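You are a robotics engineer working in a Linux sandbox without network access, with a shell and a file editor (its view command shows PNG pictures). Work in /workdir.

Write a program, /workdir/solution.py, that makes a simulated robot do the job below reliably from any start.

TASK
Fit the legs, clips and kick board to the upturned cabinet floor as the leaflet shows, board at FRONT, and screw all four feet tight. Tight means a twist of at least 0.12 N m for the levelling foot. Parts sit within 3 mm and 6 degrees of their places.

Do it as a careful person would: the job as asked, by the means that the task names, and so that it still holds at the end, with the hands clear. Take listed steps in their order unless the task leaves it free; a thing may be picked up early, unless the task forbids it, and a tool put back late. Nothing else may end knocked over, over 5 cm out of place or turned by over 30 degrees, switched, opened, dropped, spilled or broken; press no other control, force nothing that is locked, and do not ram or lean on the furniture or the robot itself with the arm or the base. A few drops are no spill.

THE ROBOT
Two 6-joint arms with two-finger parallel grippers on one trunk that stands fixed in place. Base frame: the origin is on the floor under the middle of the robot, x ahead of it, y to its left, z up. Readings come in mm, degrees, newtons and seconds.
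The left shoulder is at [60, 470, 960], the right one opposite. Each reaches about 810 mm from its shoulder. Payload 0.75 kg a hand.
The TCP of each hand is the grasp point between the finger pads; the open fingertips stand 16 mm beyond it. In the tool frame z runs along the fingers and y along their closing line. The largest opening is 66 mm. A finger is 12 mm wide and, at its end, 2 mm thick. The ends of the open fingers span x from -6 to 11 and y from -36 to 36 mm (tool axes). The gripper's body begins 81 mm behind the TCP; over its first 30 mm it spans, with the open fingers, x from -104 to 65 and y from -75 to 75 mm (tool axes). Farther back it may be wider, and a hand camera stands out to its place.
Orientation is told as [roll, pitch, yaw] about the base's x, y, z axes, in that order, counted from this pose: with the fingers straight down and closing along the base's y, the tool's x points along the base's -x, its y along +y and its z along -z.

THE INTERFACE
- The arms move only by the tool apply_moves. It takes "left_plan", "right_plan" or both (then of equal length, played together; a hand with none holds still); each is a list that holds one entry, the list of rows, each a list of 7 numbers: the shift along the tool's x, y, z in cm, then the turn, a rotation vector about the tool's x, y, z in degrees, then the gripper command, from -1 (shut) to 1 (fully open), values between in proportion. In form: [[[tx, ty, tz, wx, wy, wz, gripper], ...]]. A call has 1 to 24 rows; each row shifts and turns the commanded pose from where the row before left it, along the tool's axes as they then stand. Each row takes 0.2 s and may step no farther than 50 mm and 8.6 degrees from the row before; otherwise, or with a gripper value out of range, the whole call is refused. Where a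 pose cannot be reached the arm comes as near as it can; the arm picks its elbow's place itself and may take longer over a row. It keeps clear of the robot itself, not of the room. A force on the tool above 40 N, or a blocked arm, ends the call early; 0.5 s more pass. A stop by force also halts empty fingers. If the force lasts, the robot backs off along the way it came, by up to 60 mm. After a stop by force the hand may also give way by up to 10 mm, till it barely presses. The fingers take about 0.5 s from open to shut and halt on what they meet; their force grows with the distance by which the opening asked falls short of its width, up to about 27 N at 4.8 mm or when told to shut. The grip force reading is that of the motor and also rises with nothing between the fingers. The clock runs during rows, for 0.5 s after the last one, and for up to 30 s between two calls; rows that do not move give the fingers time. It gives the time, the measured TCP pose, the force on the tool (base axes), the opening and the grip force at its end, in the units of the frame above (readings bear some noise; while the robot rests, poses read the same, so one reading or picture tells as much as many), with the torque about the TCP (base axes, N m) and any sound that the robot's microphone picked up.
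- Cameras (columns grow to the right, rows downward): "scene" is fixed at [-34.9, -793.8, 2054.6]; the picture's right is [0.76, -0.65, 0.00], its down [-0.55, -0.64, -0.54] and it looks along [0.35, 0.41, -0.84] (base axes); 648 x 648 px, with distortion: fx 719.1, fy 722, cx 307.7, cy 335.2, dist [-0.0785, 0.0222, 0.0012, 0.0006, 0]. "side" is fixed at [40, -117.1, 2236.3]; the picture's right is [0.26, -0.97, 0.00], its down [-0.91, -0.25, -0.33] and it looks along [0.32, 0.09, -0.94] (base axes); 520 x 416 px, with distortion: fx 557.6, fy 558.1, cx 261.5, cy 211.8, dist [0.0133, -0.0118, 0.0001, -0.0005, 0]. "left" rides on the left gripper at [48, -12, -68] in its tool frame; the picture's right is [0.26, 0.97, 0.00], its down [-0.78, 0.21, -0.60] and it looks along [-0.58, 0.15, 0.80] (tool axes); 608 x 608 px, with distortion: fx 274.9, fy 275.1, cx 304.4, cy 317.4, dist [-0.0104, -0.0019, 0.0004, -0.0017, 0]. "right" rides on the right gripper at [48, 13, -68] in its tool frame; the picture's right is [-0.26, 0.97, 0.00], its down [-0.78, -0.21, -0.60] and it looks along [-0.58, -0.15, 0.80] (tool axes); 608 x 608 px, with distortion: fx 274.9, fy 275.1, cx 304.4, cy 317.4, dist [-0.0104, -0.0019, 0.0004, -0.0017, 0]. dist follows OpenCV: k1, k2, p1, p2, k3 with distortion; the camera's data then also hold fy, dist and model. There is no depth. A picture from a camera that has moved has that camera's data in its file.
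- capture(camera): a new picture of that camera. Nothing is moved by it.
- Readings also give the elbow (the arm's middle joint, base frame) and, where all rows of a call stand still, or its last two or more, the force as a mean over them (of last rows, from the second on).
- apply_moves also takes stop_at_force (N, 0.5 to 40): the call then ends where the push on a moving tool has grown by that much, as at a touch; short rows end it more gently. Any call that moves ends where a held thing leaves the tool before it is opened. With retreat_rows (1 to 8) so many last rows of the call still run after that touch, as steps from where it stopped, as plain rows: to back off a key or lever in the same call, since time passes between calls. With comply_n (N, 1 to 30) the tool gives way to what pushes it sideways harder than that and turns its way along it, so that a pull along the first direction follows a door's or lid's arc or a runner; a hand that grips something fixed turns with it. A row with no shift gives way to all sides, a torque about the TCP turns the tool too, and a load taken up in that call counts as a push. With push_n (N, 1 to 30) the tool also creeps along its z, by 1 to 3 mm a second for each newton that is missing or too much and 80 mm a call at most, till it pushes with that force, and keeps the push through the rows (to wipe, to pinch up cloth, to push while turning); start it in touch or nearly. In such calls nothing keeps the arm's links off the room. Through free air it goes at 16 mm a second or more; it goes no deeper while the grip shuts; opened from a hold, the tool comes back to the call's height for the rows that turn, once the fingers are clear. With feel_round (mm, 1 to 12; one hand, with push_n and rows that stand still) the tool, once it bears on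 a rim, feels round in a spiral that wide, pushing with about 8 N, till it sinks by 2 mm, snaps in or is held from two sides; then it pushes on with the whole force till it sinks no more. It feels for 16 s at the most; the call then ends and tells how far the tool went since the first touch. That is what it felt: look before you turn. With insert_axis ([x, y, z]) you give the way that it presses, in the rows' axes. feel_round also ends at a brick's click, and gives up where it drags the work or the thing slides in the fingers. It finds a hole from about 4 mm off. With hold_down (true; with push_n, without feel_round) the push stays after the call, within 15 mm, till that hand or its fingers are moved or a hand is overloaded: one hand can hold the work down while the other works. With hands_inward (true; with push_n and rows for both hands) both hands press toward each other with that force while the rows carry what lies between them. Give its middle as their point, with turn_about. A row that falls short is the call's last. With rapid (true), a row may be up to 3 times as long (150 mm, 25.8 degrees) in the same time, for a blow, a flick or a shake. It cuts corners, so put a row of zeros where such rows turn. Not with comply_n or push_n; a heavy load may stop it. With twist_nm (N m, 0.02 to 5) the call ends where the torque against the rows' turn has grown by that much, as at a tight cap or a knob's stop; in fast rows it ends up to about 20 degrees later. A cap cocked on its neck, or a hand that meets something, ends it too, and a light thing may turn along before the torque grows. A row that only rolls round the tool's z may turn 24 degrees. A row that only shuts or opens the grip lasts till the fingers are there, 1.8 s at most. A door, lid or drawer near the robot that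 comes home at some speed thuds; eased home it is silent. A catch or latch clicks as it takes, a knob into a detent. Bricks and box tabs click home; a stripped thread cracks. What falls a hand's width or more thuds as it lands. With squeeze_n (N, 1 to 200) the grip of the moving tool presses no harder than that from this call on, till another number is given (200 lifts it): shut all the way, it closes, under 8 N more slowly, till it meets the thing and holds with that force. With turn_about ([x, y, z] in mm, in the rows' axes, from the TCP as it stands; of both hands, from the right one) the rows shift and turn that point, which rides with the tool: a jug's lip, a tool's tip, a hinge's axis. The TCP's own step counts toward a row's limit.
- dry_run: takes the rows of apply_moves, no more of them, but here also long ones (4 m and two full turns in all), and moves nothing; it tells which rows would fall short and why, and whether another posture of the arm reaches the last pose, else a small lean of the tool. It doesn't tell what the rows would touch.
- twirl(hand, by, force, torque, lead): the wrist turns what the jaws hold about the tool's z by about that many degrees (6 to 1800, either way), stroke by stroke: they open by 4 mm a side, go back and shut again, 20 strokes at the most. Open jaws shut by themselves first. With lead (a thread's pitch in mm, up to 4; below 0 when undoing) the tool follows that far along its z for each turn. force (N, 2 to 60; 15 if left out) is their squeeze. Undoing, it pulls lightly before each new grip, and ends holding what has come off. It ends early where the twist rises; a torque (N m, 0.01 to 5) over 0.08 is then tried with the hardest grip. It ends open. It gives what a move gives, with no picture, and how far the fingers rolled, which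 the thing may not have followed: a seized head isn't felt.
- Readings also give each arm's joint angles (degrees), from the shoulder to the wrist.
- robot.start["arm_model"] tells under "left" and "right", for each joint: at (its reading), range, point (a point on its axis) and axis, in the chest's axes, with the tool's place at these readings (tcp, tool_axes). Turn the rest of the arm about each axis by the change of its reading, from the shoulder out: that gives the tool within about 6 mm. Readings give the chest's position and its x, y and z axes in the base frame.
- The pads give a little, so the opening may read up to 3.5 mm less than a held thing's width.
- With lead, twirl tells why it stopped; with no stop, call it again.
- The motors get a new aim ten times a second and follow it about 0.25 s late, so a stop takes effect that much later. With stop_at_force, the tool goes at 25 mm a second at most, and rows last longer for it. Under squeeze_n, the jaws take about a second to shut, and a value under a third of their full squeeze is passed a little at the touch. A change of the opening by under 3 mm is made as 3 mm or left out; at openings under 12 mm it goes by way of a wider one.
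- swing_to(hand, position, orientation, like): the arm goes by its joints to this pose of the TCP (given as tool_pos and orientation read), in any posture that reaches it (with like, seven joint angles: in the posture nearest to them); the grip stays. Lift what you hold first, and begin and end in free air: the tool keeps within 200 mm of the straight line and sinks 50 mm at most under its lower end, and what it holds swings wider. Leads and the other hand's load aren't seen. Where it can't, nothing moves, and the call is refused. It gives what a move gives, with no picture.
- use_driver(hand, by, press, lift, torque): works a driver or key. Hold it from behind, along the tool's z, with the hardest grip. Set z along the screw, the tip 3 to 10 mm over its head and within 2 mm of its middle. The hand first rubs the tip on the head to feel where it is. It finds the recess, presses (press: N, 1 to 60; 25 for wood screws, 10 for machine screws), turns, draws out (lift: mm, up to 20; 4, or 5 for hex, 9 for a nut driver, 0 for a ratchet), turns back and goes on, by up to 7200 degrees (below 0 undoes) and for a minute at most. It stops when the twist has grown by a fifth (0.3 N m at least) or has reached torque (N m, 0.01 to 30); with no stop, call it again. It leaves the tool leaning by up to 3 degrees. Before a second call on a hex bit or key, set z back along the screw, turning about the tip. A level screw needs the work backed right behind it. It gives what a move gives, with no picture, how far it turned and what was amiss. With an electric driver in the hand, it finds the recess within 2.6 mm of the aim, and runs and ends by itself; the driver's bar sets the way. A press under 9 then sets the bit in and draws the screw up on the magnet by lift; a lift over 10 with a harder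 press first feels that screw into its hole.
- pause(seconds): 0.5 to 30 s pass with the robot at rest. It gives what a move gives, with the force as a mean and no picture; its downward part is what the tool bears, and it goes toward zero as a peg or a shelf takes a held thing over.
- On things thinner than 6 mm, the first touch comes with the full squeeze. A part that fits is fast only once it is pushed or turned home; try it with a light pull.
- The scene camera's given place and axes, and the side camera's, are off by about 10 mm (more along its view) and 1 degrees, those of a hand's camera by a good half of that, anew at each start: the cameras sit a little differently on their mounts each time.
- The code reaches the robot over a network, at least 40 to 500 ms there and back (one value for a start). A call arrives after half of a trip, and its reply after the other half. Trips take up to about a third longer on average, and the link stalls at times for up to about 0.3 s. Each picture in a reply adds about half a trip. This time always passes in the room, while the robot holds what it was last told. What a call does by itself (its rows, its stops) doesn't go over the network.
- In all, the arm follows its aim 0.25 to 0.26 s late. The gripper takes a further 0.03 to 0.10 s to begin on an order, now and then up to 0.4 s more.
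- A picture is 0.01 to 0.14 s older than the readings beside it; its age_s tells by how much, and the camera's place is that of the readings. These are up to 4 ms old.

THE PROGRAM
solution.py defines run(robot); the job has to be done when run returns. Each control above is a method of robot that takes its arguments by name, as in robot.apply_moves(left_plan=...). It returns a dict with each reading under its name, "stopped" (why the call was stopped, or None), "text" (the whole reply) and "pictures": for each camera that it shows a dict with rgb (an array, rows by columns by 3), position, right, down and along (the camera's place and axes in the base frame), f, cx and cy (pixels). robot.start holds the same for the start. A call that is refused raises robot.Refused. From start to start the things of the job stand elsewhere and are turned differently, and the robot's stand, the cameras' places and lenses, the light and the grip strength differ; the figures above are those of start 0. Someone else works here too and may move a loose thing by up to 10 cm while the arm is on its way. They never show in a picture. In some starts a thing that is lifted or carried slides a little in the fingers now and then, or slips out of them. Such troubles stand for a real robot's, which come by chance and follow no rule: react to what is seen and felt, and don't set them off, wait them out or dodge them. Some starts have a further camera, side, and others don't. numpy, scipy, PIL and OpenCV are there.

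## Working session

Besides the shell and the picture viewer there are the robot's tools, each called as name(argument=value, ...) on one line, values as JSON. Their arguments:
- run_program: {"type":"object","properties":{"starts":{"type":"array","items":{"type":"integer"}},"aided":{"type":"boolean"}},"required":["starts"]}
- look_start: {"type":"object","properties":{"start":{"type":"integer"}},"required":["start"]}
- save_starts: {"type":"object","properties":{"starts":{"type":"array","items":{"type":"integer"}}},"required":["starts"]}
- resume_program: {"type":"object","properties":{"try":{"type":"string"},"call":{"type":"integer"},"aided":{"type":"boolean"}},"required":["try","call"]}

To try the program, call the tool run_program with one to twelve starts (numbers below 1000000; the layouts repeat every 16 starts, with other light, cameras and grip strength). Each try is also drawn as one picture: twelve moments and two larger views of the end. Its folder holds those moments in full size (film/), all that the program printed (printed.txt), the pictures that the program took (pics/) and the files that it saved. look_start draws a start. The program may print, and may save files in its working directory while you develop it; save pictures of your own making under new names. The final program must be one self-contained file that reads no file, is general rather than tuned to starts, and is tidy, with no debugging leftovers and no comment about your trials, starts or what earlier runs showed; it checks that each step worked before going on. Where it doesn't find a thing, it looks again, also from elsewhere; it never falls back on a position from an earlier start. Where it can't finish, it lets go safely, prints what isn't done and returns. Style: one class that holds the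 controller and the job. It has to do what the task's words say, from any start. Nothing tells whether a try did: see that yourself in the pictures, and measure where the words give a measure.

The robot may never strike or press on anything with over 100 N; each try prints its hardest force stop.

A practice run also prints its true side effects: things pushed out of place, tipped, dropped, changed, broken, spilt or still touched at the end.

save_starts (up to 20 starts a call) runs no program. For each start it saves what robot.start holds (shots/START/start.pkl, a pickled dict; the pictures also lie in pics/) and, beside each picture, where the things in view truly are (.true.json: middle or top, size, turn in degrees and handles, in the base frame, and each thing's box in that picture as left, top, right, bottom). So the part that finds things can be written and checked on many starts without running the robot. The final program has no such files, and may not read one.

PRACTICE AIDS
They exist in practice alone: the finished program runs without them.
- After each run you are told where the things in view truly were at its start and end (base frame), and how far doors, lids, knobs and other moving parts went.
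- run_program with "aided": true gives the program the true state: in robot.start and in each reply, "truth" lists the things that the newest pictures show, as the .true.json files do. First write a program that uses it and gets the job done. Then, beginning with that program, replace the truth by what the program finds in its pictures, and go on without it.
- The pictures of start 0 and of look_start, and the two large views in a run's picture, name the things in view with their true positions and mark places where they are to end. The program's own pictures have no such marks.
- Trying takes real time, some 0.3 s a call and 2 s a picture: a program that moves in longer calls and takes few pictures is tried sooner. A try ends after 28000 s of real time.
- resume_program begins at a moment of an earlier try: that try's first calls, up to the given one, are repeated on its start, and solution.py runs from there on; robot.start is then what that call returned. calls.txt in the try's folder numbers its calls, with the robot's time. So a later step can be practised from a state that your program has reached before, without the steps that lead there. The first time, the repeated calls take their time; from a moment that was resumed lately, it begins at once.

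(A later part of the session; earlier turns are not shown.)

View /workdir/v/sc0.png

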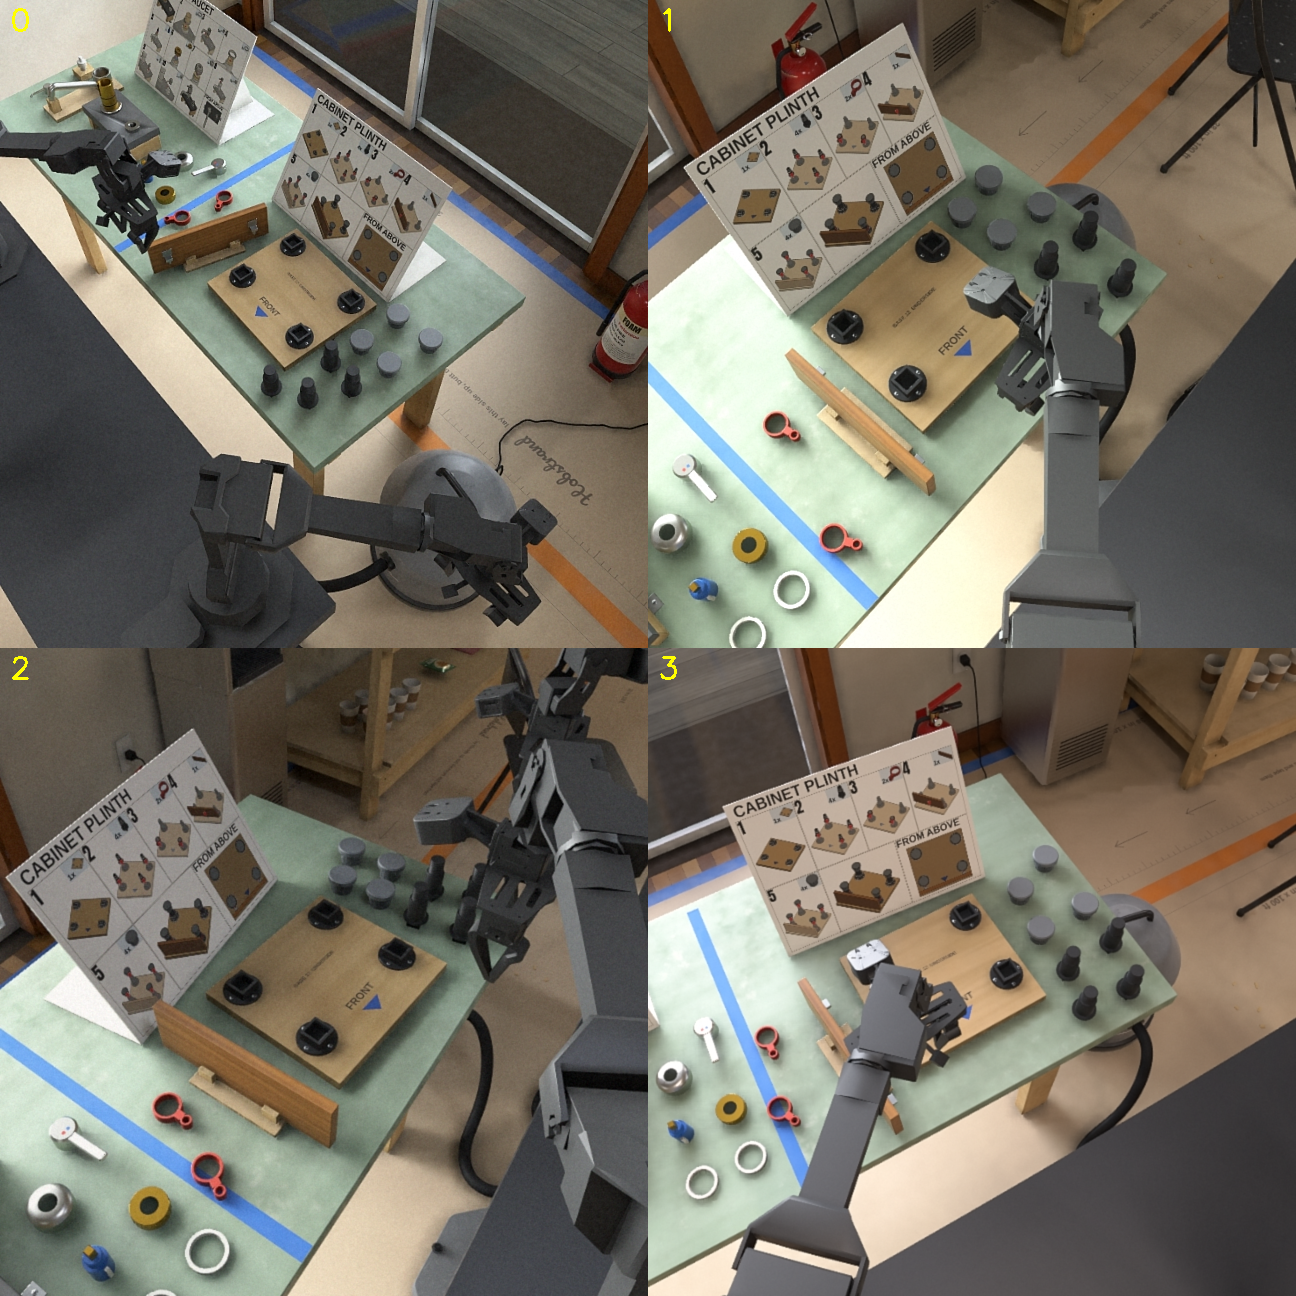

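View /workdir/v/sc1.png

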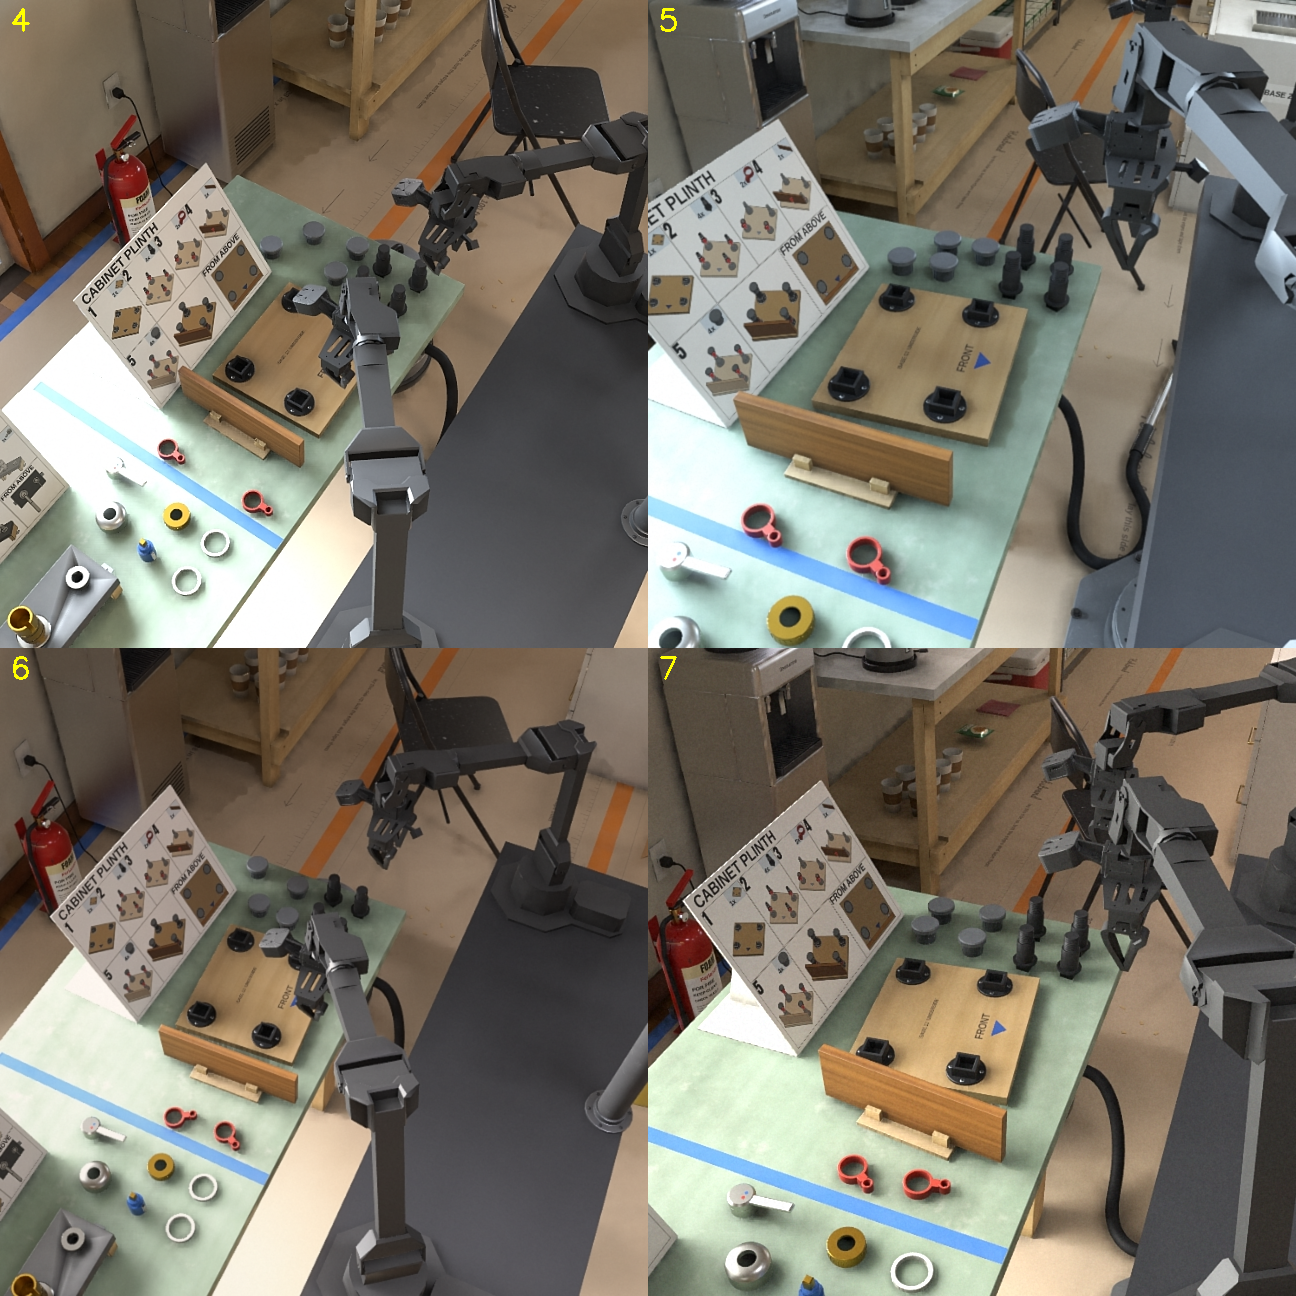

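View /workdir/v/sc2.png

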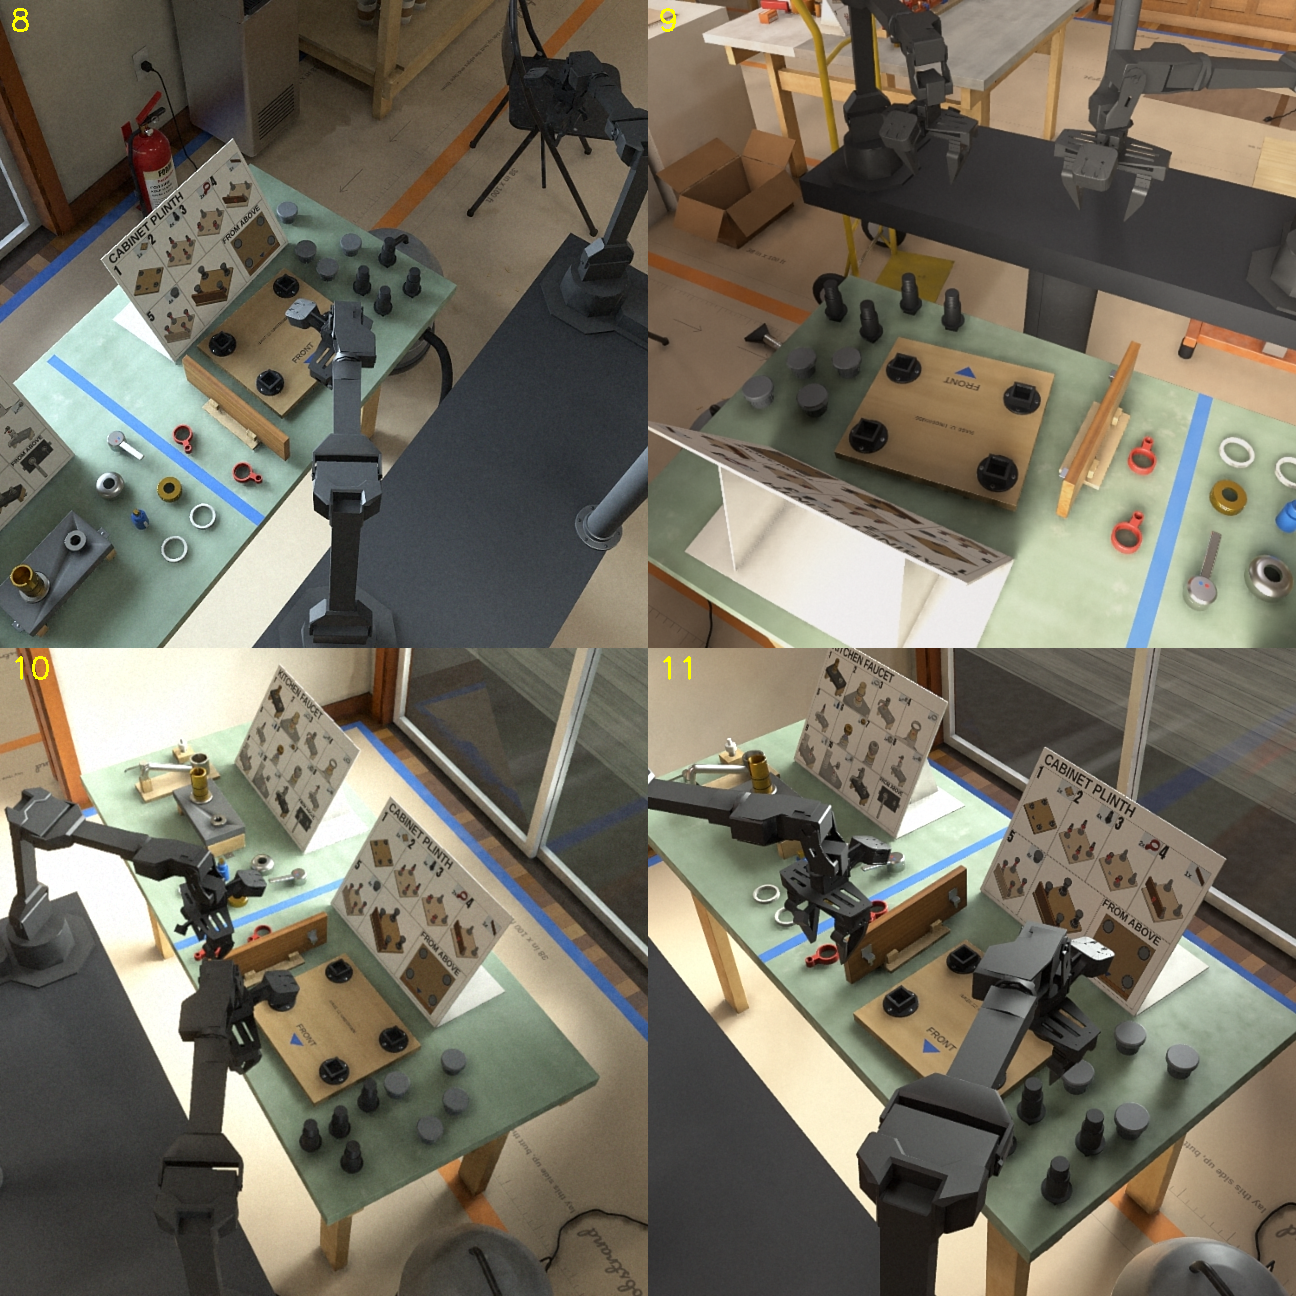

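View /workdir/v/sc3.png

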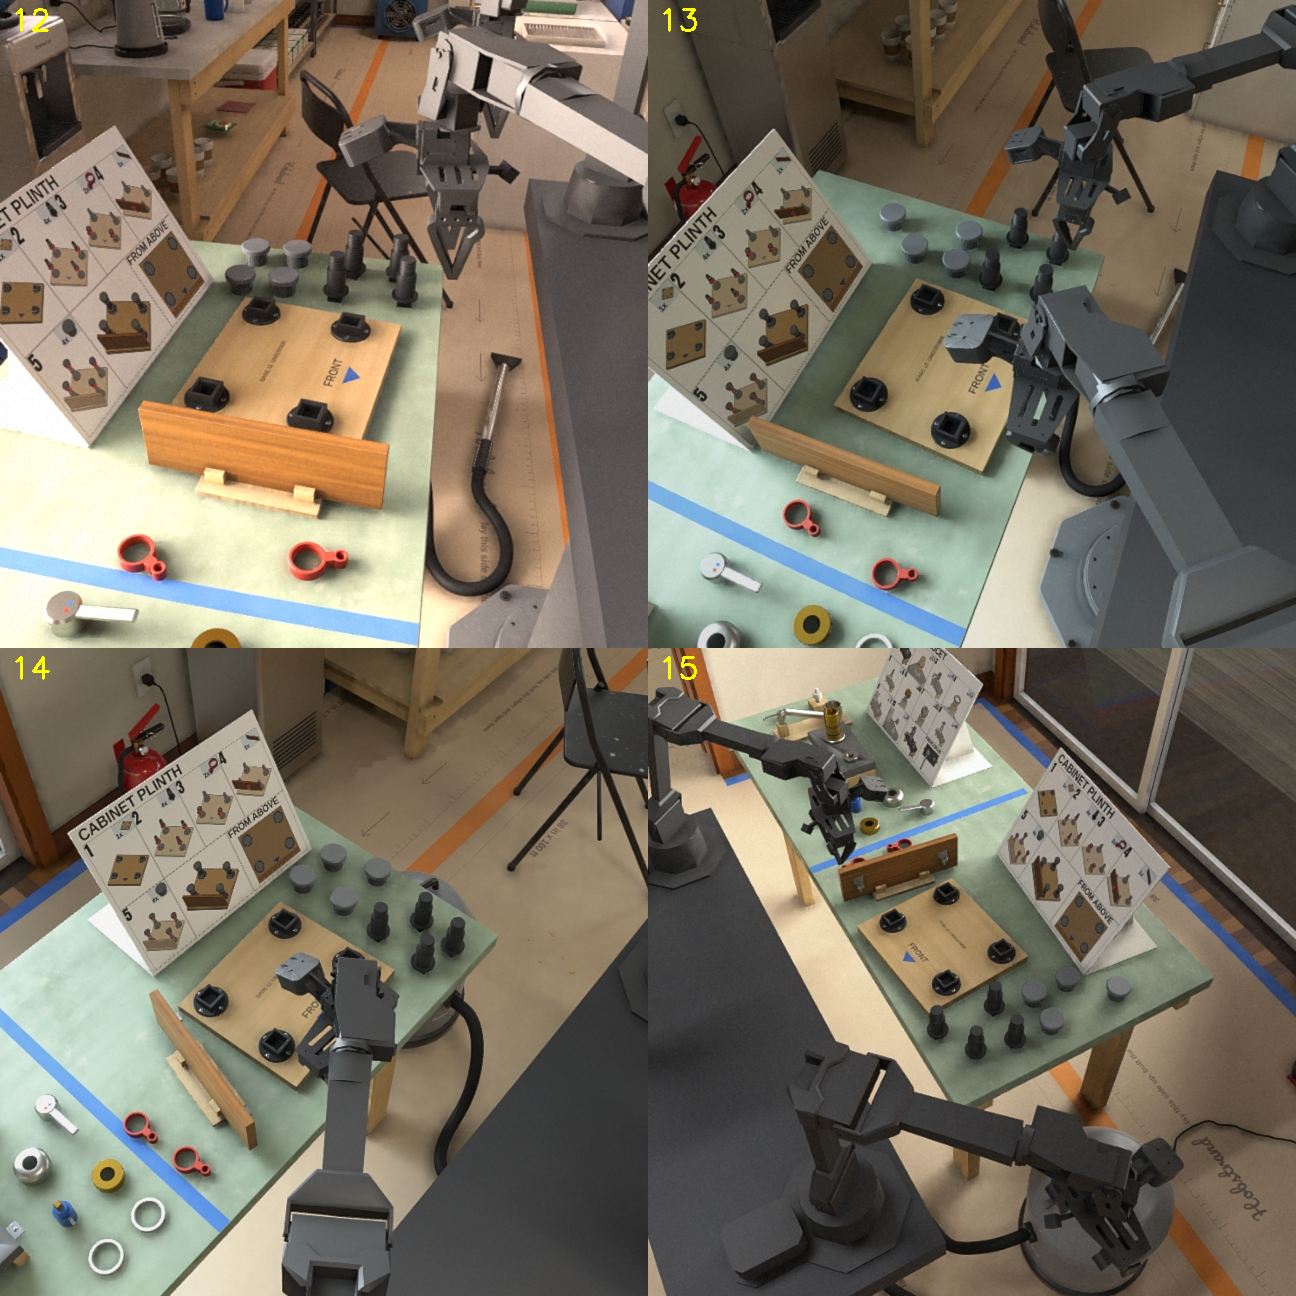

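```bash
cd /workdir; mkdir -p dev; cat > dev/base.py <<'E'
import numpy as np, cv2, pickle, time
from scipy.spatial.transform import Rotation as Rot
R0=np.diag([-1.,1,-1])
def Rof(o): return Rot.from_euler('xyz',o,degrees=True).as_matrix()@R0
def Oof(R): return Rot.from_matrix(R@R0).as_euler('xyz',degrees=True)
class X:
    def __init__(s,robot):
        s.r=robot; s.last=robot.start; s.g={'left':1.,'right':1.}; s.log=[]
    def pose(s,h): return np.array(s.last[h+'_tool_pos']),Rof(s.last[h+'_orientation'])
    def note(s,r,tag=''):
        s.last=r
        s.log.append((tag,{k:v for k,v in r.items()}))
        return r
    def show(s,h,tag=''):
        r=s.last
        print(tag,'t',r['time'],r[h+'_tool_pos'],r[h+'_orientation'],'F',r[h+'_force'],'T',r[h+'_ft_torque'],'w',r[h+'_width'],r[h+'_grasp_force'],'J',r[h+'_joint angles'],'stop',r['stopped'],list(r['pictures']))
    def rows(s,p0,Ra,p1,Rb,g,step=40,ang=7,n=None):
        rv=Rot.from_matrix(Ra.T@Rb).as_rotvec(degrees=True)
        n=n or int(max(1,np.ceil(np.linalg.norm(p1-p0)/step),np.ceil(np.linalg.norm(rv)/ang)))
        out=[];R=Ra
        for i in range(n):
            out.append([*(R.T@(p1-p0)/n/10),*(rv/n),g]); R=R@Rot.from_rotvec(rv/n,degrees=True).as_matrix()
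        return [[float(x) for x in r] for r in out]
    def go(s,h,p,o,**k):
        p0,Ra=s.pose(h)
        rows=s.rows(p0,Ra,np.array(p,float),Rof(o),s.g[h],k.pop('step',40))
        for i in range(0,len(rows),24):
            s.note(s.r.apply_moves(**{h+'_plan':[rows[i:i+24]]},**k))
        s.show(h,f'go {p} {o} ->')
    def cap(s,c,tag=''):
        return s.note(s.r.capture(camera=c),tag)
    def save(s): pickle.dump(s.log,open('log.pkl','wb'))
E
cat > dev/e1.py <<'E'
def run(robot):
    x=X(robot)
    print([a for a in dir(robot) if not a.startswith('_')])
    h='left'
    r=x.note(robot.apply_moves(left_plan=[[[0,0,0,0,0,0,1]]])); print(r['text']); print(r.keys())
    for i in range(3):
        x.note(robot.apply_moves(left_plan=[[[0,0,0,0,0,0,1]]])); x.show(h,'zero')
    x.go(h,[520,80,1000],[0,-30,0])
    for i in range(3):
        x.note(robot.apply_moves(left_plan=[[[0,0,0,0,0,0,1]]])); x.show(h,'zero')
    r=x.cap(h); print(r['text'])
    x.go(h,[600,80,950],[0,-30,0]); x.cap(h)
    x.go(h,[600,-60,950],[0,-30,0]); x.cap(h)
    x.go(h,[620,-60,880],[0,-25,0]); x.cap(h)
    x.go(h,[620,60,900],[0,-25,0]); x.cap(h)
    x.go(h,[470,75,850],[0,0,0]); x.cap(h)
    x.go(h,[470,75,920],[0,0,0])
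    x.go(h,[420,120,900],[0,0,90]); x.cap(h)
    x.go(h,[600,100,890],[0,0,90]); x.cap(h)
    x.go(h,[600,100,950],[0,0,90])
    x.go(h,[500,340,950],[0,0,0])
    x.go(h,[490,340,800],[0,0,0]); x.cap(h)
    x.go(h,[490,340,950],[0,0,0])
    h='right'
    x.go(h,[380,-250,1000],[0,0,0]); x.cap(h)
    x.go(h,[375,-182,880],[0,0,0]); x.cap(h)
    x.go(h,[320,-182,870],[0,-20,0]); x.cap(h)
    x.go(h,[400,-230,920],[0,0,0])
    x.go(h,[690,-270,920],[0,0,0])
    x.go(h,[690,-310,830],[0,0,0]); x.cap(h)
    x.go(h,[690,-270,950],[0,0,0])
    x.save()
E
cat dev/base.py dev/e1.py > solution.py
```

```text
(no output)
```

run_program(starts=[0], aided=true)

```text
start 0: the program crashed; ended at 8 s after 9 calls; force stops 0; side effects: none; picture: runs/002_start0/film.png
truly, at the start (base frame, mm): cabinet floor panel middle [559.0, -24.0, 769.0], turned -92.0 degrees; cabinet leg middle [375.0, -182.0, 793.0], turned -89.0 degrees; cabinet leg middle [414.0, -253.0, 793.0], turned -71.0 degrees; cabinet leg middle [506.0, -218.0, 793.0], turned -86.0 degrees; cabinet leg middle [500.0, -291.0, 793.0], turned -103.0 degrees; kick board clip middle [498.0, 341.0, 757.0], turned -118.0 degrees; kick board clip middle [617.0, 315.0, 757.0], turned -62.0 degrees; oak kick board middle [499.0, 194.0, 804.0], turned 165.0 degrees; levelling foot middle [588.0, -225.0, 768.0], turned -110.0 degrees; levelling foot middle [593.0, -304.0, 768.0], turned -95.0 degrees; levelling foot middle [694.0, -227.0, 768.0], turned -84.0 degrees; levelling foot middle [702.0, -318.0, 768.0], turned -82.0 degrees; board rest middle [501.0, 201.0, 763.0], turned 165.0 degrees
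truly, at the end (base frame, mm): cabinet floor panel middle [559.0, -24.0, 769.0], turned -92.0 degrees; cabinet leg middle [375.0, -182.0, 793.0], turned -89.0 degrees; cabinet leg middle [414.0, -253.0, 793.0], turned -71.0 degrees; cabinet leg middle [506.0, -218.0, 793.0], turned -86.0 degrees; cabinet leg middle [500.0, -291.0, 793.0], turned -103.0 degrees; kick board clip middle [498.0, 341.0, 757.0], turned -118.0 degrees; kick board clip middle [617.0, 315.0, 757.0], turned -62.0 degrees; oak kick board middle [499.0, 194.0, 804.0], turned 165.0 degrees; levelling foot middle [588.0, -225.0, 768.0], turned -110.0 degrees; levelling foot middle [593.0, -304.0, 768.0], turned -95.0 degrees; levelling foot middle [694.0, -227.0, 768.0], turned -84.0 degrees; levelling foot middle [702.0, -318.0, 768.0], turned -82.0 degrees; board rest middle [501.0, 201.0, 763.0], turned 165.0 degrees; plinth leaflet middle [810.0, 31.0, 883.0], turned -90.0 degrees; cartridge nut middle [520.0, 425.0, 759.0], turned -90.0 degrees; bearing ring middle [430.0, 425.0, 754.0], turned -90.0 degrees
 -48.0]
right_elbow: [108.8, -524.0, 1257.1]
left joints allow a turn about the tool's z of: [230.0, -110.0]
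chest position: [0.0, -0.1, 960.2]
chest axes: [[1.0, 0.0, 0.0], [0.0, 1.0, 0.0], [0.0, 0.0, 1.0]]
dict_keys(['stopped', 'text', 'time', 'left_tool_pos', 'left_orientation', 'left_force', 'left_mean force', 'left_ft_torque', 'left_width', 'left_grasp_force', 'left_joint angles', 'left_elbow', 'right_tool_pos', 'right_orientation', 'right_force', 'right_mean force', 'right_ft_torque', 'right_width', 'right_grasp_force', 'right_joint angles', 'right_elbow', "left joints allow a turn about the tool's z of", 'chest position', 'chest axes', 'truth', 'pictures'])
zero t 1.7 [281.5, 70.5, 1089.0] [0.7, 0.4, 0.0] F [-4.7, 8.3, -7.1] T [-0.23, -0.22, 0.01] w 66.0 0.0 J [61.0, 22.3, 0.0, 53.6, 0.0, 104.9, 60.9] stop None []
zero t 2.5 [281.5, 70.5, 1089.1] [0.7, 0.4, 0.0] F [-4.9, 7.6, -4.9] T [-0.26, -0.25, -0.01] w 66.0 0.0 J [61.0, 22.3, 0.0, 53.6, 0.0, 105.0, 60.9] stop None []
zero t 3.4 [281.5, 70.5, 1089.2] [0.7, 0.4, 0.0] F [-4.7, 7.2, -4.9] T [-0.19, -0.23, 0.02] w 66.0 0.0 J [61.0, 22.3, 0.0, 53.5, 0.1, 105.0, 60.9] stop None []
go [520, 80, 1000] [0, -30, 0] -> t 5.4 [515.7, 80.1, 1003.0] [-0.3, -29.3, 0.1] F [-15.0, 16.8, -3.5] T [0.13, 0.29, 0.17] w 66.0 0.2 J [47.4, 37.3, 0.0, 49.9, -21.9, 73.1, 50.1] stop None []
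zero t 6.2 [517.5, 80.4, 1002.5] [-0.3, -29.5, 0.1] F [-15.2, 14.7, -4.4] T [0.17, 0.12, 0.09] w 66.0 0.1 J [47.3, 37.4, 0.0, 49.8, -22.0, 72.9, 50.1] stop None []
zero t 7.0 [517.6, 80.3, 1002.6] [-0.3, -29.5, 0.1] F [-14.7, 14.5, -4.6] T [0.17, 0.12, 0.11] w 66.0 0.0 J [47.3, 37.5, 0.0, 49.7, -22.0, 72.9, 50.1] stop None []
zero t 7.8 [517.8, 80.2, 1002.7] [-0.4, -29.5, 0.1] F [-12.8, 13.3, -3.6] T [0.16, 0.14, 0.1] w 66.0 0.0 J [47.3, 37.5, 0.0, 49.7, -22.0, 72.9, 50.1] stop None []
taken
Traceback (most recent call last):
  File "solution.py", line 44, in run
    x.go(h,[600,80,950],[0,-30,0]); x.cap(h)
    ~~~~^^^^^^^^^^^^^^^^^^^^^^^^^^
  File "solution.py", line 25, in go
    p0,Ra=s.pose(h)
          ~~~~~~^^^
  File "solution.py", line 9, in pose
    def pose(s,h): return np.array(s.last[h+'_tool_pos']),Rof(s.last[h+'_orientation'])
                                   ~~~~~~^^^^^^^^^^^^^^^
KeyError: 'left_tool_pos'
```

```bash
cd /workdir; python3 - <<'E'
s=open('dev/base.py').read()
s=s.replace("        s.last=r\n        s.log.append((tag,{k:v for k,v in r.items()}))","        if 'time' in r and 'left_tool_pos' in r: s.last=r\n        s.log.append((tag,{k:v for k,v in r.items()},{k:v for k,v in s.last.items() if k!='pictures'}))")
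s=s.replace("s.log=[]","s.log=[]; s.cmd={h:s.pose(h) for h in ('left','right')}")
s=s.replace("        p0,Ra=s.pose(h)\n","        p0,Ra=s.cmd[h]; s.cmd[h]=(np.array(p,float),Rof(o))\n")
open('dev/base.py','w').write(s)
E
cat dev/base.py dev/e1.py > solution.py; ls runs/002_start0; cat runs/002_start0/calls.txt; head -c 2500 runs/002_start0/printed.txt
```

```text
calls.txt
film
film.png
pics
printed.txt
solution.py
1 0.8 s apply_moves
2 1.7 s apply_moves
3 2.5 s apply_moves
4 3.4 s apply_moves
5 5.4 s apply_moves
6 6.2 s apply_moves
7 7.0 s apply_moves
8 7.8 s apply_moves
9 8.0 s capture
['Refused', 'start']
time: 0.8
left_tool_pos: [281.5, 70.6, 1088.9]
left_orientation: [0.7, 0.4, 0.0]
left_force: [-4.6, 8.1, -7.4]
left_mean force: [-4.59, 8.09, -6.28]
left_ft_torque: [-0.25, -0.21, 0.02]
left_width: 66.0
left_grasp_force: 0.1
left_joint angles: [61.0, 22.3, 0.0, 53.6, 0.0, 104.9, 60.9]
left_elbow: [142.1, 321.9, 1215.0]
right_tool_pos: [303.3, -739.7, 1023.0]
right_orientation: [1.6, 1.5, 0.0]
right_force: [-0.9, 1.8, -0.6]
right_mean force: [-1.15, 1.45, -0.45]
right_ft_torque: [-0.08, 0.02, 0.0]
right_width: 66.0
right_grasp_force: 0.1
right_joint angles: [-47.9, 2.6, 0.0, 94.0, 0.0, 85.6, -48.0]
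right_elbow: [108.8, -524.0, 1257.1]
left joints allow a turn about the tool's z of: [230.0, -110.0]
chest position: [0.0, -0.1, 960.2]
chest axes: [[1.0, 0.0, 0.0], [0.0, 1.0, 0.0], [0.0, 0.0, 1.0]]
dict_keys(['stopped', 'text', 'time', 'left_tool_pos', 'left_orientation', 'left_force', 'left_mean force', 'left_ft_torque', 'left_width', 'left_grasp_force', 'left_joint angles', 'left_elbow', 'right_tool_pos', 'right_orientation', 'right_force', 'right_mean force', 'right_ft_torque', 'right_width', 'right_grasp_force', 'right_joint angles', 'right_elbow', "left joints allow a turn about the tool's z of", 'chest position', 'chest axes', 'truth', 'pictures'])
zero t 1.7 [281.5, 70.5, 1089.0] [0.7, 0.4, 0.0] F [-4.7, 8.3, -7.1] T [-0.23, -0.22, 0.01] w 66.0 0.0 J [61.0, 22.3, 0.0, 53.6, 0.0, 104.9, 60.9] stop None []
zero t 2.5 [281.5, 70.5, 1089.1] [0.7, 0.4, 0.0] F [-4.9, 7.6, -4.9] T [-0.26, -0.25, -0.01] w 66.0 0.0 J [61.0, 22.3, 0.0, 53.6, 0.0, 105.0, 60.9] stop None []
zero t 3.4 [281.5, 70.5, 1089.2] [0.7, 0.4, 0.0] F [-4.7, 7.2, -4.9] T [-0.19, -0.23, 0.02] w 66.0 0.0 J [61.0, 22.3, 0.0, 53.5, 0.1, 105.0, 60.9] stop None []
go [520, 80, 1000] [0, -30, 0] -> t 5.4 [515.7, 80.1, 1003.0] [-0.3, -29.3, 0.1] F [-15.0, 16.8, -3.5] T [0.13, 0.29, 0.17] w 66.0 0.2 J [47.4, 37.3, 0.0, 49.9, -21.9, 73.1, 50.1] stop None []
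zero t 6.2 [517.5, 80.4, 1002.5] [-0.3, -29.5, 0.1] F [-15.2, 14.7, -4.4] T [0.17, 0.12, 0.09] w 66.0 0.1 J [47.3, 37.4, 0.0, 49.8, -22.0, 72.9, 50.1] stop None []
zero t 7.0 [517.6, 80.3, 1002.6] [-0.3, -29.5, 0.1] F [-14.7, 14.5, -4.6] T [0.17, 0.12, 0.11] w 66.0 0.0 J [47.3, 37.5, 0.0, 49.7, -22.0, 72.9, 50.1] stop None []
zero t 7.8 [517.8, 80.2, 1002.7] [-0.4, -29.5, 0.1] F [-12.8, 13.3, -3.6] T [0.16, 0.14, 0.1] w 66.0 0.0 J [47.3, 37.5, 0.0, 49.7, -22.0, 72.9, 50.1] stop None []
taken
Traceback (most recent call last):
```

run_program(starts=[0], aided=true)

```text
start 0: the program ran to its end; ended at 42 s after 40 calls; force stops 0; side effects: none; picture: runs/003_start0/film.png
truly, at the start (base frame, mm): cabinet floor panel middle [559.0, -24.0, 769.0], turned -92.0 degrees; cabinet leg middle [375.0, -182.0, 793.0], turned -89.0 degrees; cabinet leg middle [414.0, -253.0, 793.0], turned -71.0 degrees; cabinet leg middle [506.0, -218.0, 793.0], turned -86.0 degrees; cabinet leg middle [500.0, -291.0, 793.0], turned -103.0 degrees; kick board clip middle [498.0, 341.0, 757.0], turned -118.0 degrees; kick board clip middle [617.0, 315.0, 757.0], turned -62.0 degrees; oak kick board middle [499.0, 194.0, 804.0], turned 165.0 degrees; levelling foot middle [588.0, -225.0, 768.0], turned -110.0 degrees; levelling foot middle [593.0, -304.0, 768.0], turned -95.0 degrees; levelling foot middle [694.0, -227.0, 768.0], turned -84.0 degrees; levelling foot middle [702.0, -318.0, 768.0], turned -82.0 degrees; board rest middle [501.0, 201.0, 763.0], turned 165.0 degrees
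truly, at the end (base frame, mm): cabinet floor panel middle [559.0, -24.0, 769.0], turned -92.0 degrees; cabinet leg middle [375.0, -182.0, 793.0], turned -89.0 degrees; cabinet leg middle [414.0, -253.0, 793.0], turned -71.0 degrees; cabinet leg middle [506.0, -218.0, 793.0], turned -86.0 degrees; cabinet leg middle [500.0, -291.0, 793.0], turned -103.0 degrees; kick board clip middle [498.0, 341.0, 757.0], turned -118.0 degrees; kick board clip middle [617.0, 315.0, 757.0], turned -62.0 degrees; oak kick board middle [499.0, 194.0, 804.0], turned 165.0 degrees; levelling foot middle [588.0, -225.0, 768.0], turned -110.0 degrees; levelling foot middle [593.0, -304.0, 768.0], turned -95.0 degrees; levelling foot middle [694.0, -227.0, 768.0], turned -84.0 degrees; levelling foot middle [702.0, -318.0, 768.0], turned -82.0 degrees; faucet cartridge middle [518.0, 510.0, 782.0], turned -90.0 degrees; bearing ring middle [430.0, 510.0, 754.0], turned -90.0 degrees; bearing ring middle [430.0, 425.0, 754.0], turned -90.0 degrees; cartridge nut middle [520.0, 425.0, 759.0], turned -90.0 degrees
p None []
go [420, 120, 900] [0, 0, 90] -> t 19.8 [389.8, 257.5, 940.9] [-3.3, 0.2, 89.5] F [12.5, -6.8, 0.7] T [0.13, 0.35, 0.01] w 66.0 0.0 J [33.6, 8.3, 0.0, 102.7, -1.7, 66.0, 123.7] stop None []
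go [600, 100, 890] [0, 0, 90] -> t 21.6 [568.0, 237.3, 951.5] [-4.3, 0.7, 89.7] F [-19.6, 9.0, -4.3] T [-0.01, -0.23, 0.01] w 66.0 0.0 J [25.0, 41.8, 0.0, 47.0, -1.1, 87.0, 114.8] stop None []
go [600, 100, 950] [0, 0, 90] -> t 22.8 [565.2, 239.6, 1010.3] [-4.3, 0.9, 89.8] F [-23.1, 10.0, -8.8] T [-0.02, -0.25, 0.06] w 66.0 0.0 J [24.9, 43.3, 0.0, 32.8, -0.9, 99.5, 114.5] stop None []
go [500, 340, 950] [0, 0, 0] -> t 26.0 [467.9, 477.1, 992.1] [-1.5, -2.9, 0.3] F [15.4, 0.7, 2.5] T [0.07, 0.34, -0.04] w 66.0 0.0 J [-1.8, 8.5, 0.0, 92.3, 1.6, 76.4, -1.8] stop None []
go [490, 340, 800] [0, 0, 0] -> t 27.4 [468.3, 474.8, 854.7] [-1.5, -4.6, 0.4] F [2.7, 0.7, 4.7] T [0.06, 0.27, -0.03] w 66.0 0.1 J [-1.4, 17.7, 0.0, 107.7, 2.1, 50.1, -2.5] stop None []
go [490, 340, 950] [0, 0, 0] -> t 29.1 [454.3, 475.9, 984.8] [-1.7, -2.7, -0.2] F [-0.3, 0.4, -6.0] T [-0.08, -0.21, -0.03] w 66.0 0.0 J [-1.7, 6.4, 0.0, 96.5, 1.9, 74.5, -2.5] stop None []
go [380, -250, 1000] [0, 0, 0] -> t 32.3 [378.8, -252.5, 993.5] [-0.8, -0.2, -0.3] F [-10.6, -7.8, -3.9] T [0.26, -0.23, 0.01] w 66.0 0.0 J [34.7, 6.4, 0.0, 94.8, -0.7, 79.2, 35.0] stop None []
go [375, -182, 880] [0, 0, 0] -> t 33.9 [377.3, -186.1, 878.8] [-0.8, -0.4, -0.2] F [0.9, 0.7, 5.6] T [-0.16, 0.29, 0.01] w 66.0 0.0 J [42.2, 20.8, 0.0, 97.3, -0.9, 62.2, 42.8] stop None []
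go [320, -182, 870] [0, -20, 0] -> t 35.4 [321.0, -188.0, 854.5] [-2.6, -19.3, 0.2] F [7.9, 10.5, -3.7] T [-0.25, 0.15, -0.16] w 66.0 0.1 J [56.2, 12.6, 0.0, 118.4, -25.9, 43.1, 74.5] stop None []
go [400, -230, 920] [0, 0, 0] -> t 36.8 [398.2, -232.0, 916.2] [-1.1, -0.6, 0.3] F [-10.1, -7.3, -0.6] T [0.07, -0.19, 0.02] w 66.0 0.0 J [35.7, 15.6, 0.0, 97.4, -1.3, 67.2, 35.9] stop None []
go [690, -270, 920] [0, 0, 0] -> t 38.7 [600.8, -259.0, 912.0] [-1.3, 0.7, 0.1] F [-16.1, -6.9, -0.3] T [-0.09, 0.08, -0.05] w 66.0 0.1 J [21.6, 59.9, 0.0, 20.0, -0.9, 101.3, 21.3] stop None []
go [690, -310, 830] [0, 0, 0] -> t 39.9 [593.9, -303.3, 804.0] [-1.8, 2.7, 0.1] F [21.9, 7.4, -4.6] T [-0.12, 0.28, 0.04] w 66.0 0.0 J [17.6, 55.3, 0.0, 49.8, -0.9, 78.0, 17.7] stop None []
go [690, -270, 950] [0, 0, 0] -> t 41.5 [600.6, -266.8, 932.3] [-1.1, 0.4, 0.1] F [-0.3, -0.5, 1.8] T [-0.14, 0.18, 0.02] w 66.0 0.1 J [20.9, 59.8, 0.0, 16.3, -0.9, 104.8, 20.5] stop None []
```

```bash
cd /workdir; grep -E "^(go|zero)" runs/003_start0/printed.txt | cut -c1-220; ls runs/003_start0 runs/003_start0/pics; python3 -c "
import pickle
L=pickle.load(open('runs/003_start0/log.pkl','rb'))
for i,(t,r,l) in enumerate(L):
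    ks=set(r)-set(L[0][1])
    if ks: print(i,{k:r[k] for k in ks})
print(L[9][1]['text'])
"
```

```text
zero t 1.6 [281.5, 70.5, 1089.0] [0.7, 0.4, 0.0] F [-4.7, 8.3, -7.1] T [-0.23, -0.22, 0.01] w 66.0 0.0 J [61.0, 22.3, 0.0, 53.6, 0.0, 104.9, 60.9] stop None []
zero t 2.5 [281.5, 70.5, 1089.1] [0.7, 0.4, 0.0] F [-4.9, 7.6, -4.9] T [-0.26, -0.26, -0.01] w 66.0 0.0 J [61.0, 22.3, 0.0, 53.6, 0.0, 105.0, 60.9] stop None []
zero t 3.3 [281.5, 70.5, 1089.2] [0.7, 0.4, 0.0] F [-4.8, 7.3, -4.9] T [-0.19, -0.23, 0.02] w 66.0 0.0 J [61.0, 22.3, 0.0, 53.5, 0.1, 105.0, 60.9] stop None []
go [520, 80, 1000] [0, -30, 0] -> t 5.5 [516.8, 80.1, 1002.6] [-0.5, -29.3, 0.3] F [-15.4, 17.2, -3.4] T [0.09, 0.25, 0.14] w 66.0 0.2 J [47.2, 37.4, 0.0, 49.8, -21.7, 72.9, 50.1] stop None []
zero t 6.3 [518.0, 80.1, 1003.5] [-0.5, -29.6, 0.3] F [-15.8, 16.3, -5.4] T [-0.17, -0.03, -0.07] w 66.0 0.1 J [47.2, 37.5, 0.0, 49.6, -22.0, 72.9, 50.1] stop None []
zero t 7.2 [518.1, 80.0, 1003.6] [-0.5, -29.6, 0.3] F [-15.3, 16.1, -5.5] T [-0.15, -0.02, -0.04] w 66.0 0.0 J [47.2, 37.5, 0.0, 49.5, -22.0, 72.9, 50.1] stop None []
zero t 8.0 [518.2, 80.0, 1003.7] [-0.5, -29.6, 0.3] F [-13.8, 15.4, -5.0] T [-0.13, -0.01, -0.03] w 66.0 0.0 J [47.2, 37.5, 0.0, 49.5, -22.0, 72.9, 50.1] stop None []
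go [600, 80, 950] [0, -30, 0] -> t 9.6 [590.0, 77.6, 963.0] [-1.1, -30.3, 0.6] F [-2.3, 1.2, 2.0] T [-0.07, -0.23, -0.05] w 66.0 0.1 J [42.2, 60.6, 0.0, 14.0, -19.4, 82.0, 41.2] stop None []
go [600, -60, 950] [0, -30, 0] -> t 10.7 [589.8, 76.8, 960.0] [-0.9, -30.2, 0.5] F [-3.7, 4.8, 1.2] T [-0.18, -0.28, -0.06] w 66.0 0.1 J [42.3, 61.3, 0.0, 13.1, -19.4, 82.4, 41.1] stop None []
go [620, -60, 880] [0, -25, 0] -> t 11.7 [589.0, 77.3, 921.4] [1.3, -27.3, -1.0] F [5.0, -5.7, -4.7] T [0.25, 0.19, 0.11] w 66.0 0.2 J [42.1, 64.5, 0.0, 13.2, -18.8, 82.3, 40.6] stop None []
go [620, 60, 900] [0, -25, 0] -> t 13.4 [587.4, 198.5, 941.3] [0.4, -27.2, -0.1] F [17.4, -11.1, 0.4] T [0.22, 0.24, 0.11] w 66.0 0.0 J [32.0, 34.6, 0.0, 65.8, -17.1, 57.4, 38.4] stop None []
go [470, 75, 850] [0, 0, 0] -> t 15.1 [446.5, 212.8, 888.2] [-0.1, -3.4, 0.1] F [13.4, -8.7, -2.7] T [-0.16, -0.36, 0.01] w 66.0 0.0 J [34.4, 24.7, 0.0, 88.9, -2.0, 63.5, 35.3] stop None []
go [470, 75, 920] [0, 0, 0] -> t 16.6 [436.8, 215.0, 953.3] [0.2, -2.8, -0.2] F [-0.4, 1.0, -6.1] T [-0.11, -0.3, -0.02] w 66.0 0.1 J [34.8, 19.3, 0.0, 84.2, -1.7, 74.3, 35.0] stop None []
go [420, 120, 900] [0, 0, 90] -> t 19.8 [389.8, 257.5, 940.9] [-3.3, 0.2, 89.5] F [12.5, -6.8, 0.7] T [0.13, 0.35, 0.01] w 66.0 0.0 J [33.6, 8.3, 0.0, 102.7, -1.7, 66.0, 123.7] stop None []
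go [600, 100, 890] [0, 0, 90] -> t 21.6 [568.0, 237.3, 951.5] [-4.3, 0.7, 89.7] F [-19.6, 9.0, -4.3] T [-0.01, -0.23, 0.01] w 66.0 0.0 J [25.0, 41.8, 0.0, 47.0, -1.1, 87.0, 114.8] stop None []
go [600, 100, 950] [0, 0, 90] -> t 22.8 [565.2, 239.6, 1010.3] [-4.3, 0.9, 89.8] F [-23.1, 10.0, -8.8] T [-0.02, -0.25, 0.06] w 66.0 0.0 J [24.9, 43.3, 0.0, 32.8, -0.9, 99.5, 114.5] stop None []
go [500, 340, 950] [0, 0, 0] -> t 26.0 [467.9, 477.1, 992.1] [-1.5, -2.9, 0.3] F [15.4, 0.7, 2.5] T [0.07, 0.34, -0.04] w 66.0 0.0 J [-1.8, 8.5, 0.0, 92.3, 1.6, 76.4, -1.8] stop None []
go [490, 340, 800] [0, 0, 0] -> t 27.4 [468.3, 474.8, 854.7] [-1.5, -4.6, 0.4] F [2.7, 0.7, 4.7] T [0.06, 0.27, -0.03] w 66.0 0.1 J [-1.4, 17.7, 0.0, 107.7, 2.1, 50.1, -2.5] stop None []
go [490, 340, 950] [0, 0, 0] -> t 29.1 [454.3, 475.9, 984.8] [-1.7, -2.7, -0.2] F [-0.3, 0.4, -6.0] T [-0.08, -0.21, -0.03] w 66.0 0.0 J [-1.7, 6.4, 0.0, 96.5, 1.9, 74.5, -2.5] stop None []
go [380, -250, 1000] [0, 0, 0] -> t 32.3 [378.8, -252.5, 993.5] [-0.8, -0.2, -0.3] F [-10.6, -7.8, -3.9] T [0.26, -0.23, 0.01] w 66.0 0.0 J [34.7, 6.4, 0.0, 94.8, -0.7, 79.2, 35.0] stop None []
go [375, -182, 880] [0, 0, 0] -> t 33.9 [377.3, -186.1, 878.8] [-0.8, -0.4, -0.2] F [0.9, 0.7, 5.6] T [-0.16, 0.29, 0.01] w 66.0 0.0 J [42.2, 20.8, 0.0, 97.3, -0.9, 62.2, 42.8] stop None []
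go [320, -182, 870] [0, -20, 0] -> t 35.4 [321.0, -188.0, 854.5] [-2.6, -19.3, 0.2] F [7.9, 10.5, -3.7] T [-0.25, 0.15, -0.16] w 66.0 0.1 J [56.2, 12.6, 0.0, 118.4, -25.9, 43.1, 74.5] stop None []
go [400, -230, 920] [0, 0, 0] -> t 36.8 [398.2, -232.0, 916.2] [-1.1, -0.6, 0.3] F [-10.1, -7.3, -0.6] T [0.07, -0.19, 0.02] w 66.0 0.0 J [35.7, 15.6, 0.0, 97.4, -1.3, 67.2, 35.9] stop None []
go [690, -270, 920] [0, 0, 0] -> t 38.7 [600.8, -259.0, 912.0] [-1.3, 0.7, 0.1] F [-16.1, -6.9, -0.3] T [-0.09, 0.08, -0.05] w 66.0 0.1 J [21.6, 59.9, 0.0, 20.0, -0.9, 101.3, 21.3] stop None []
go [690, -310, 830] [0, 0, 0] -> t 39.9 [593.9, -303.3, 804.0] [-1.8, 2.7, 0.1] F [21.9, 7.4, -4.6] T [-0.12, 0.28, 0.04] w 66.0 0.0 J [17.6, 55.3, 0.0, 49.8, -0.9, 78.0, 17.7] stop None []
go [690, -270, 950] [0, 0, 0] -> t 41.5 [600.6, -266.8, 932.3] [-1.1, 0.4, 0.1] F [-0.3, -0.5, 1.8] T [-0.14, 0.18, 0.02] w 66.0 0.1 J [20.9, 59.8, 0.0, 16.3, -0.9, 104.8, 20.5] stop None []
runs/003_start0:
calls.txt
film
film.png
log.pkl
pics
printed.txt
solution.py

runs/003_start0/pics:
000_left.json
000_left.png
000_right.json
000_right.png
000_scene.json
000_scene.png
000_side.json
000_side.png
010_left.json
010_left.png
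012_left.json
012_left.png
015_left.json
015_left.png
017_left.json
017_left.png
019_left.json
019_left.png
021_left.json
021_left.png
025_left.json
025_left.png
028_left.json
028_left.png
033_left.json
033_left.png
036_right.json
036_right.png
039_right.json
039_right.png
041_right.json
041_right.png
046_right.json
046_right.png
8 {'taken': ''}
9 {'left hand out of reach, approached as far as the arm can': 'row 3 (row 3: the arm is stretched; short by 12.0 mm and 0.0 degrees)'}
10 {'taken': ''}
11 {'left hand out of reach, approached as far as the arm can': 'row 1 (row 1: the arm is stretched; short by 32.0 mm and 0.0 degrees)'}
12 {'taken': ''}
13 {'left hand out of reach, approached as far as the arm can': 'row 1 (row 1: the arm is stretched; short by 24.0 mm and 2.0 degrees)'}
14 {'taken': ''}
16 {'taken': ''}
18 {'taken': ''}
21 {'taken': ''}
23 {'taken': ''}
27 {'taken': ''}
29 {"right joints allow a turn about the tool's z of": [140.0, -210.0]}
30 {'taken': ''}
31 {"right joints allow a turn about the tool's z of": [130.0, -210.0]}
32 {'taken': ''}
33 {"right joints allow a turn about the tool's z of": [100.0, -250.0]}
34 {'taken': ''}
35 {"right joints allow a turn about the tool's z of": [140.0, -210.0]}
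36 {'right hand out of reach, approached as far as the arm can': 'row 6 (row 6: the arm is stretched; short by 16.0 mm and 0.0 degrees)', "right joints allow a turn about the tool's z of": [150.0, -190.0]}
37 {"right joints allow a turn about the tool's z of": [150.0, -190.0]}
38 {'taken': ''}
39 {'right hand out of reach, approached as far as the arm can': 'row 4 (row 4: the arm is stretched; short by 12.0 mm and 0.0 degrees)', "right joints allow a turn about the tool's z of": [150.0, -190.0]}
time: 9.6
left_tool_pos: [590.0, 77.6, 963.0]
left_orientation: [-1.1, -30.3, 0.6]
left_force: [-2.3, 1.2, 2.0]
left_ft_torque: [-0.07, -0.23, -0.05]
left_width: 66.0
left_grasp_force: 0.1
left_joint angles: [42.2, 60.6, 0.0, 14.0, -19.4, 82.0, 41.2]
left_elbow: [274.9, 274.8, 1056.0]
left hand out of reach, approached as far as the arm can: row 3 (row 3: the arm is stretched; short by 12.0 mm and 0.0 degrees)
right_tool_pos: [303.4, -739.8, 1023.1]
right_orientation: [1.6, 1.4, 0.0]
right_force: [-1.1, 1.5, -0.2]
right_ft_torque: [-0.01, 0.06, -0.01]
right_width: 66.0
right_grasp_force: 0.1
right_joint angles: [-48.0, 2.6, 0.0, 94.0, 0.0, 85.6, -48.0]
right_elbow: [108.8, -524.0, 1257.1]
left joints allow a turn about the tool's z of: [210.0, -130.0]
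chest position: [0.0, -0.1, 960.2]
chest axes: [[1.0, 0.0, 0.0], [0.0, 1.0, 0.0], [0.0, 0.0, 1.0]]
```

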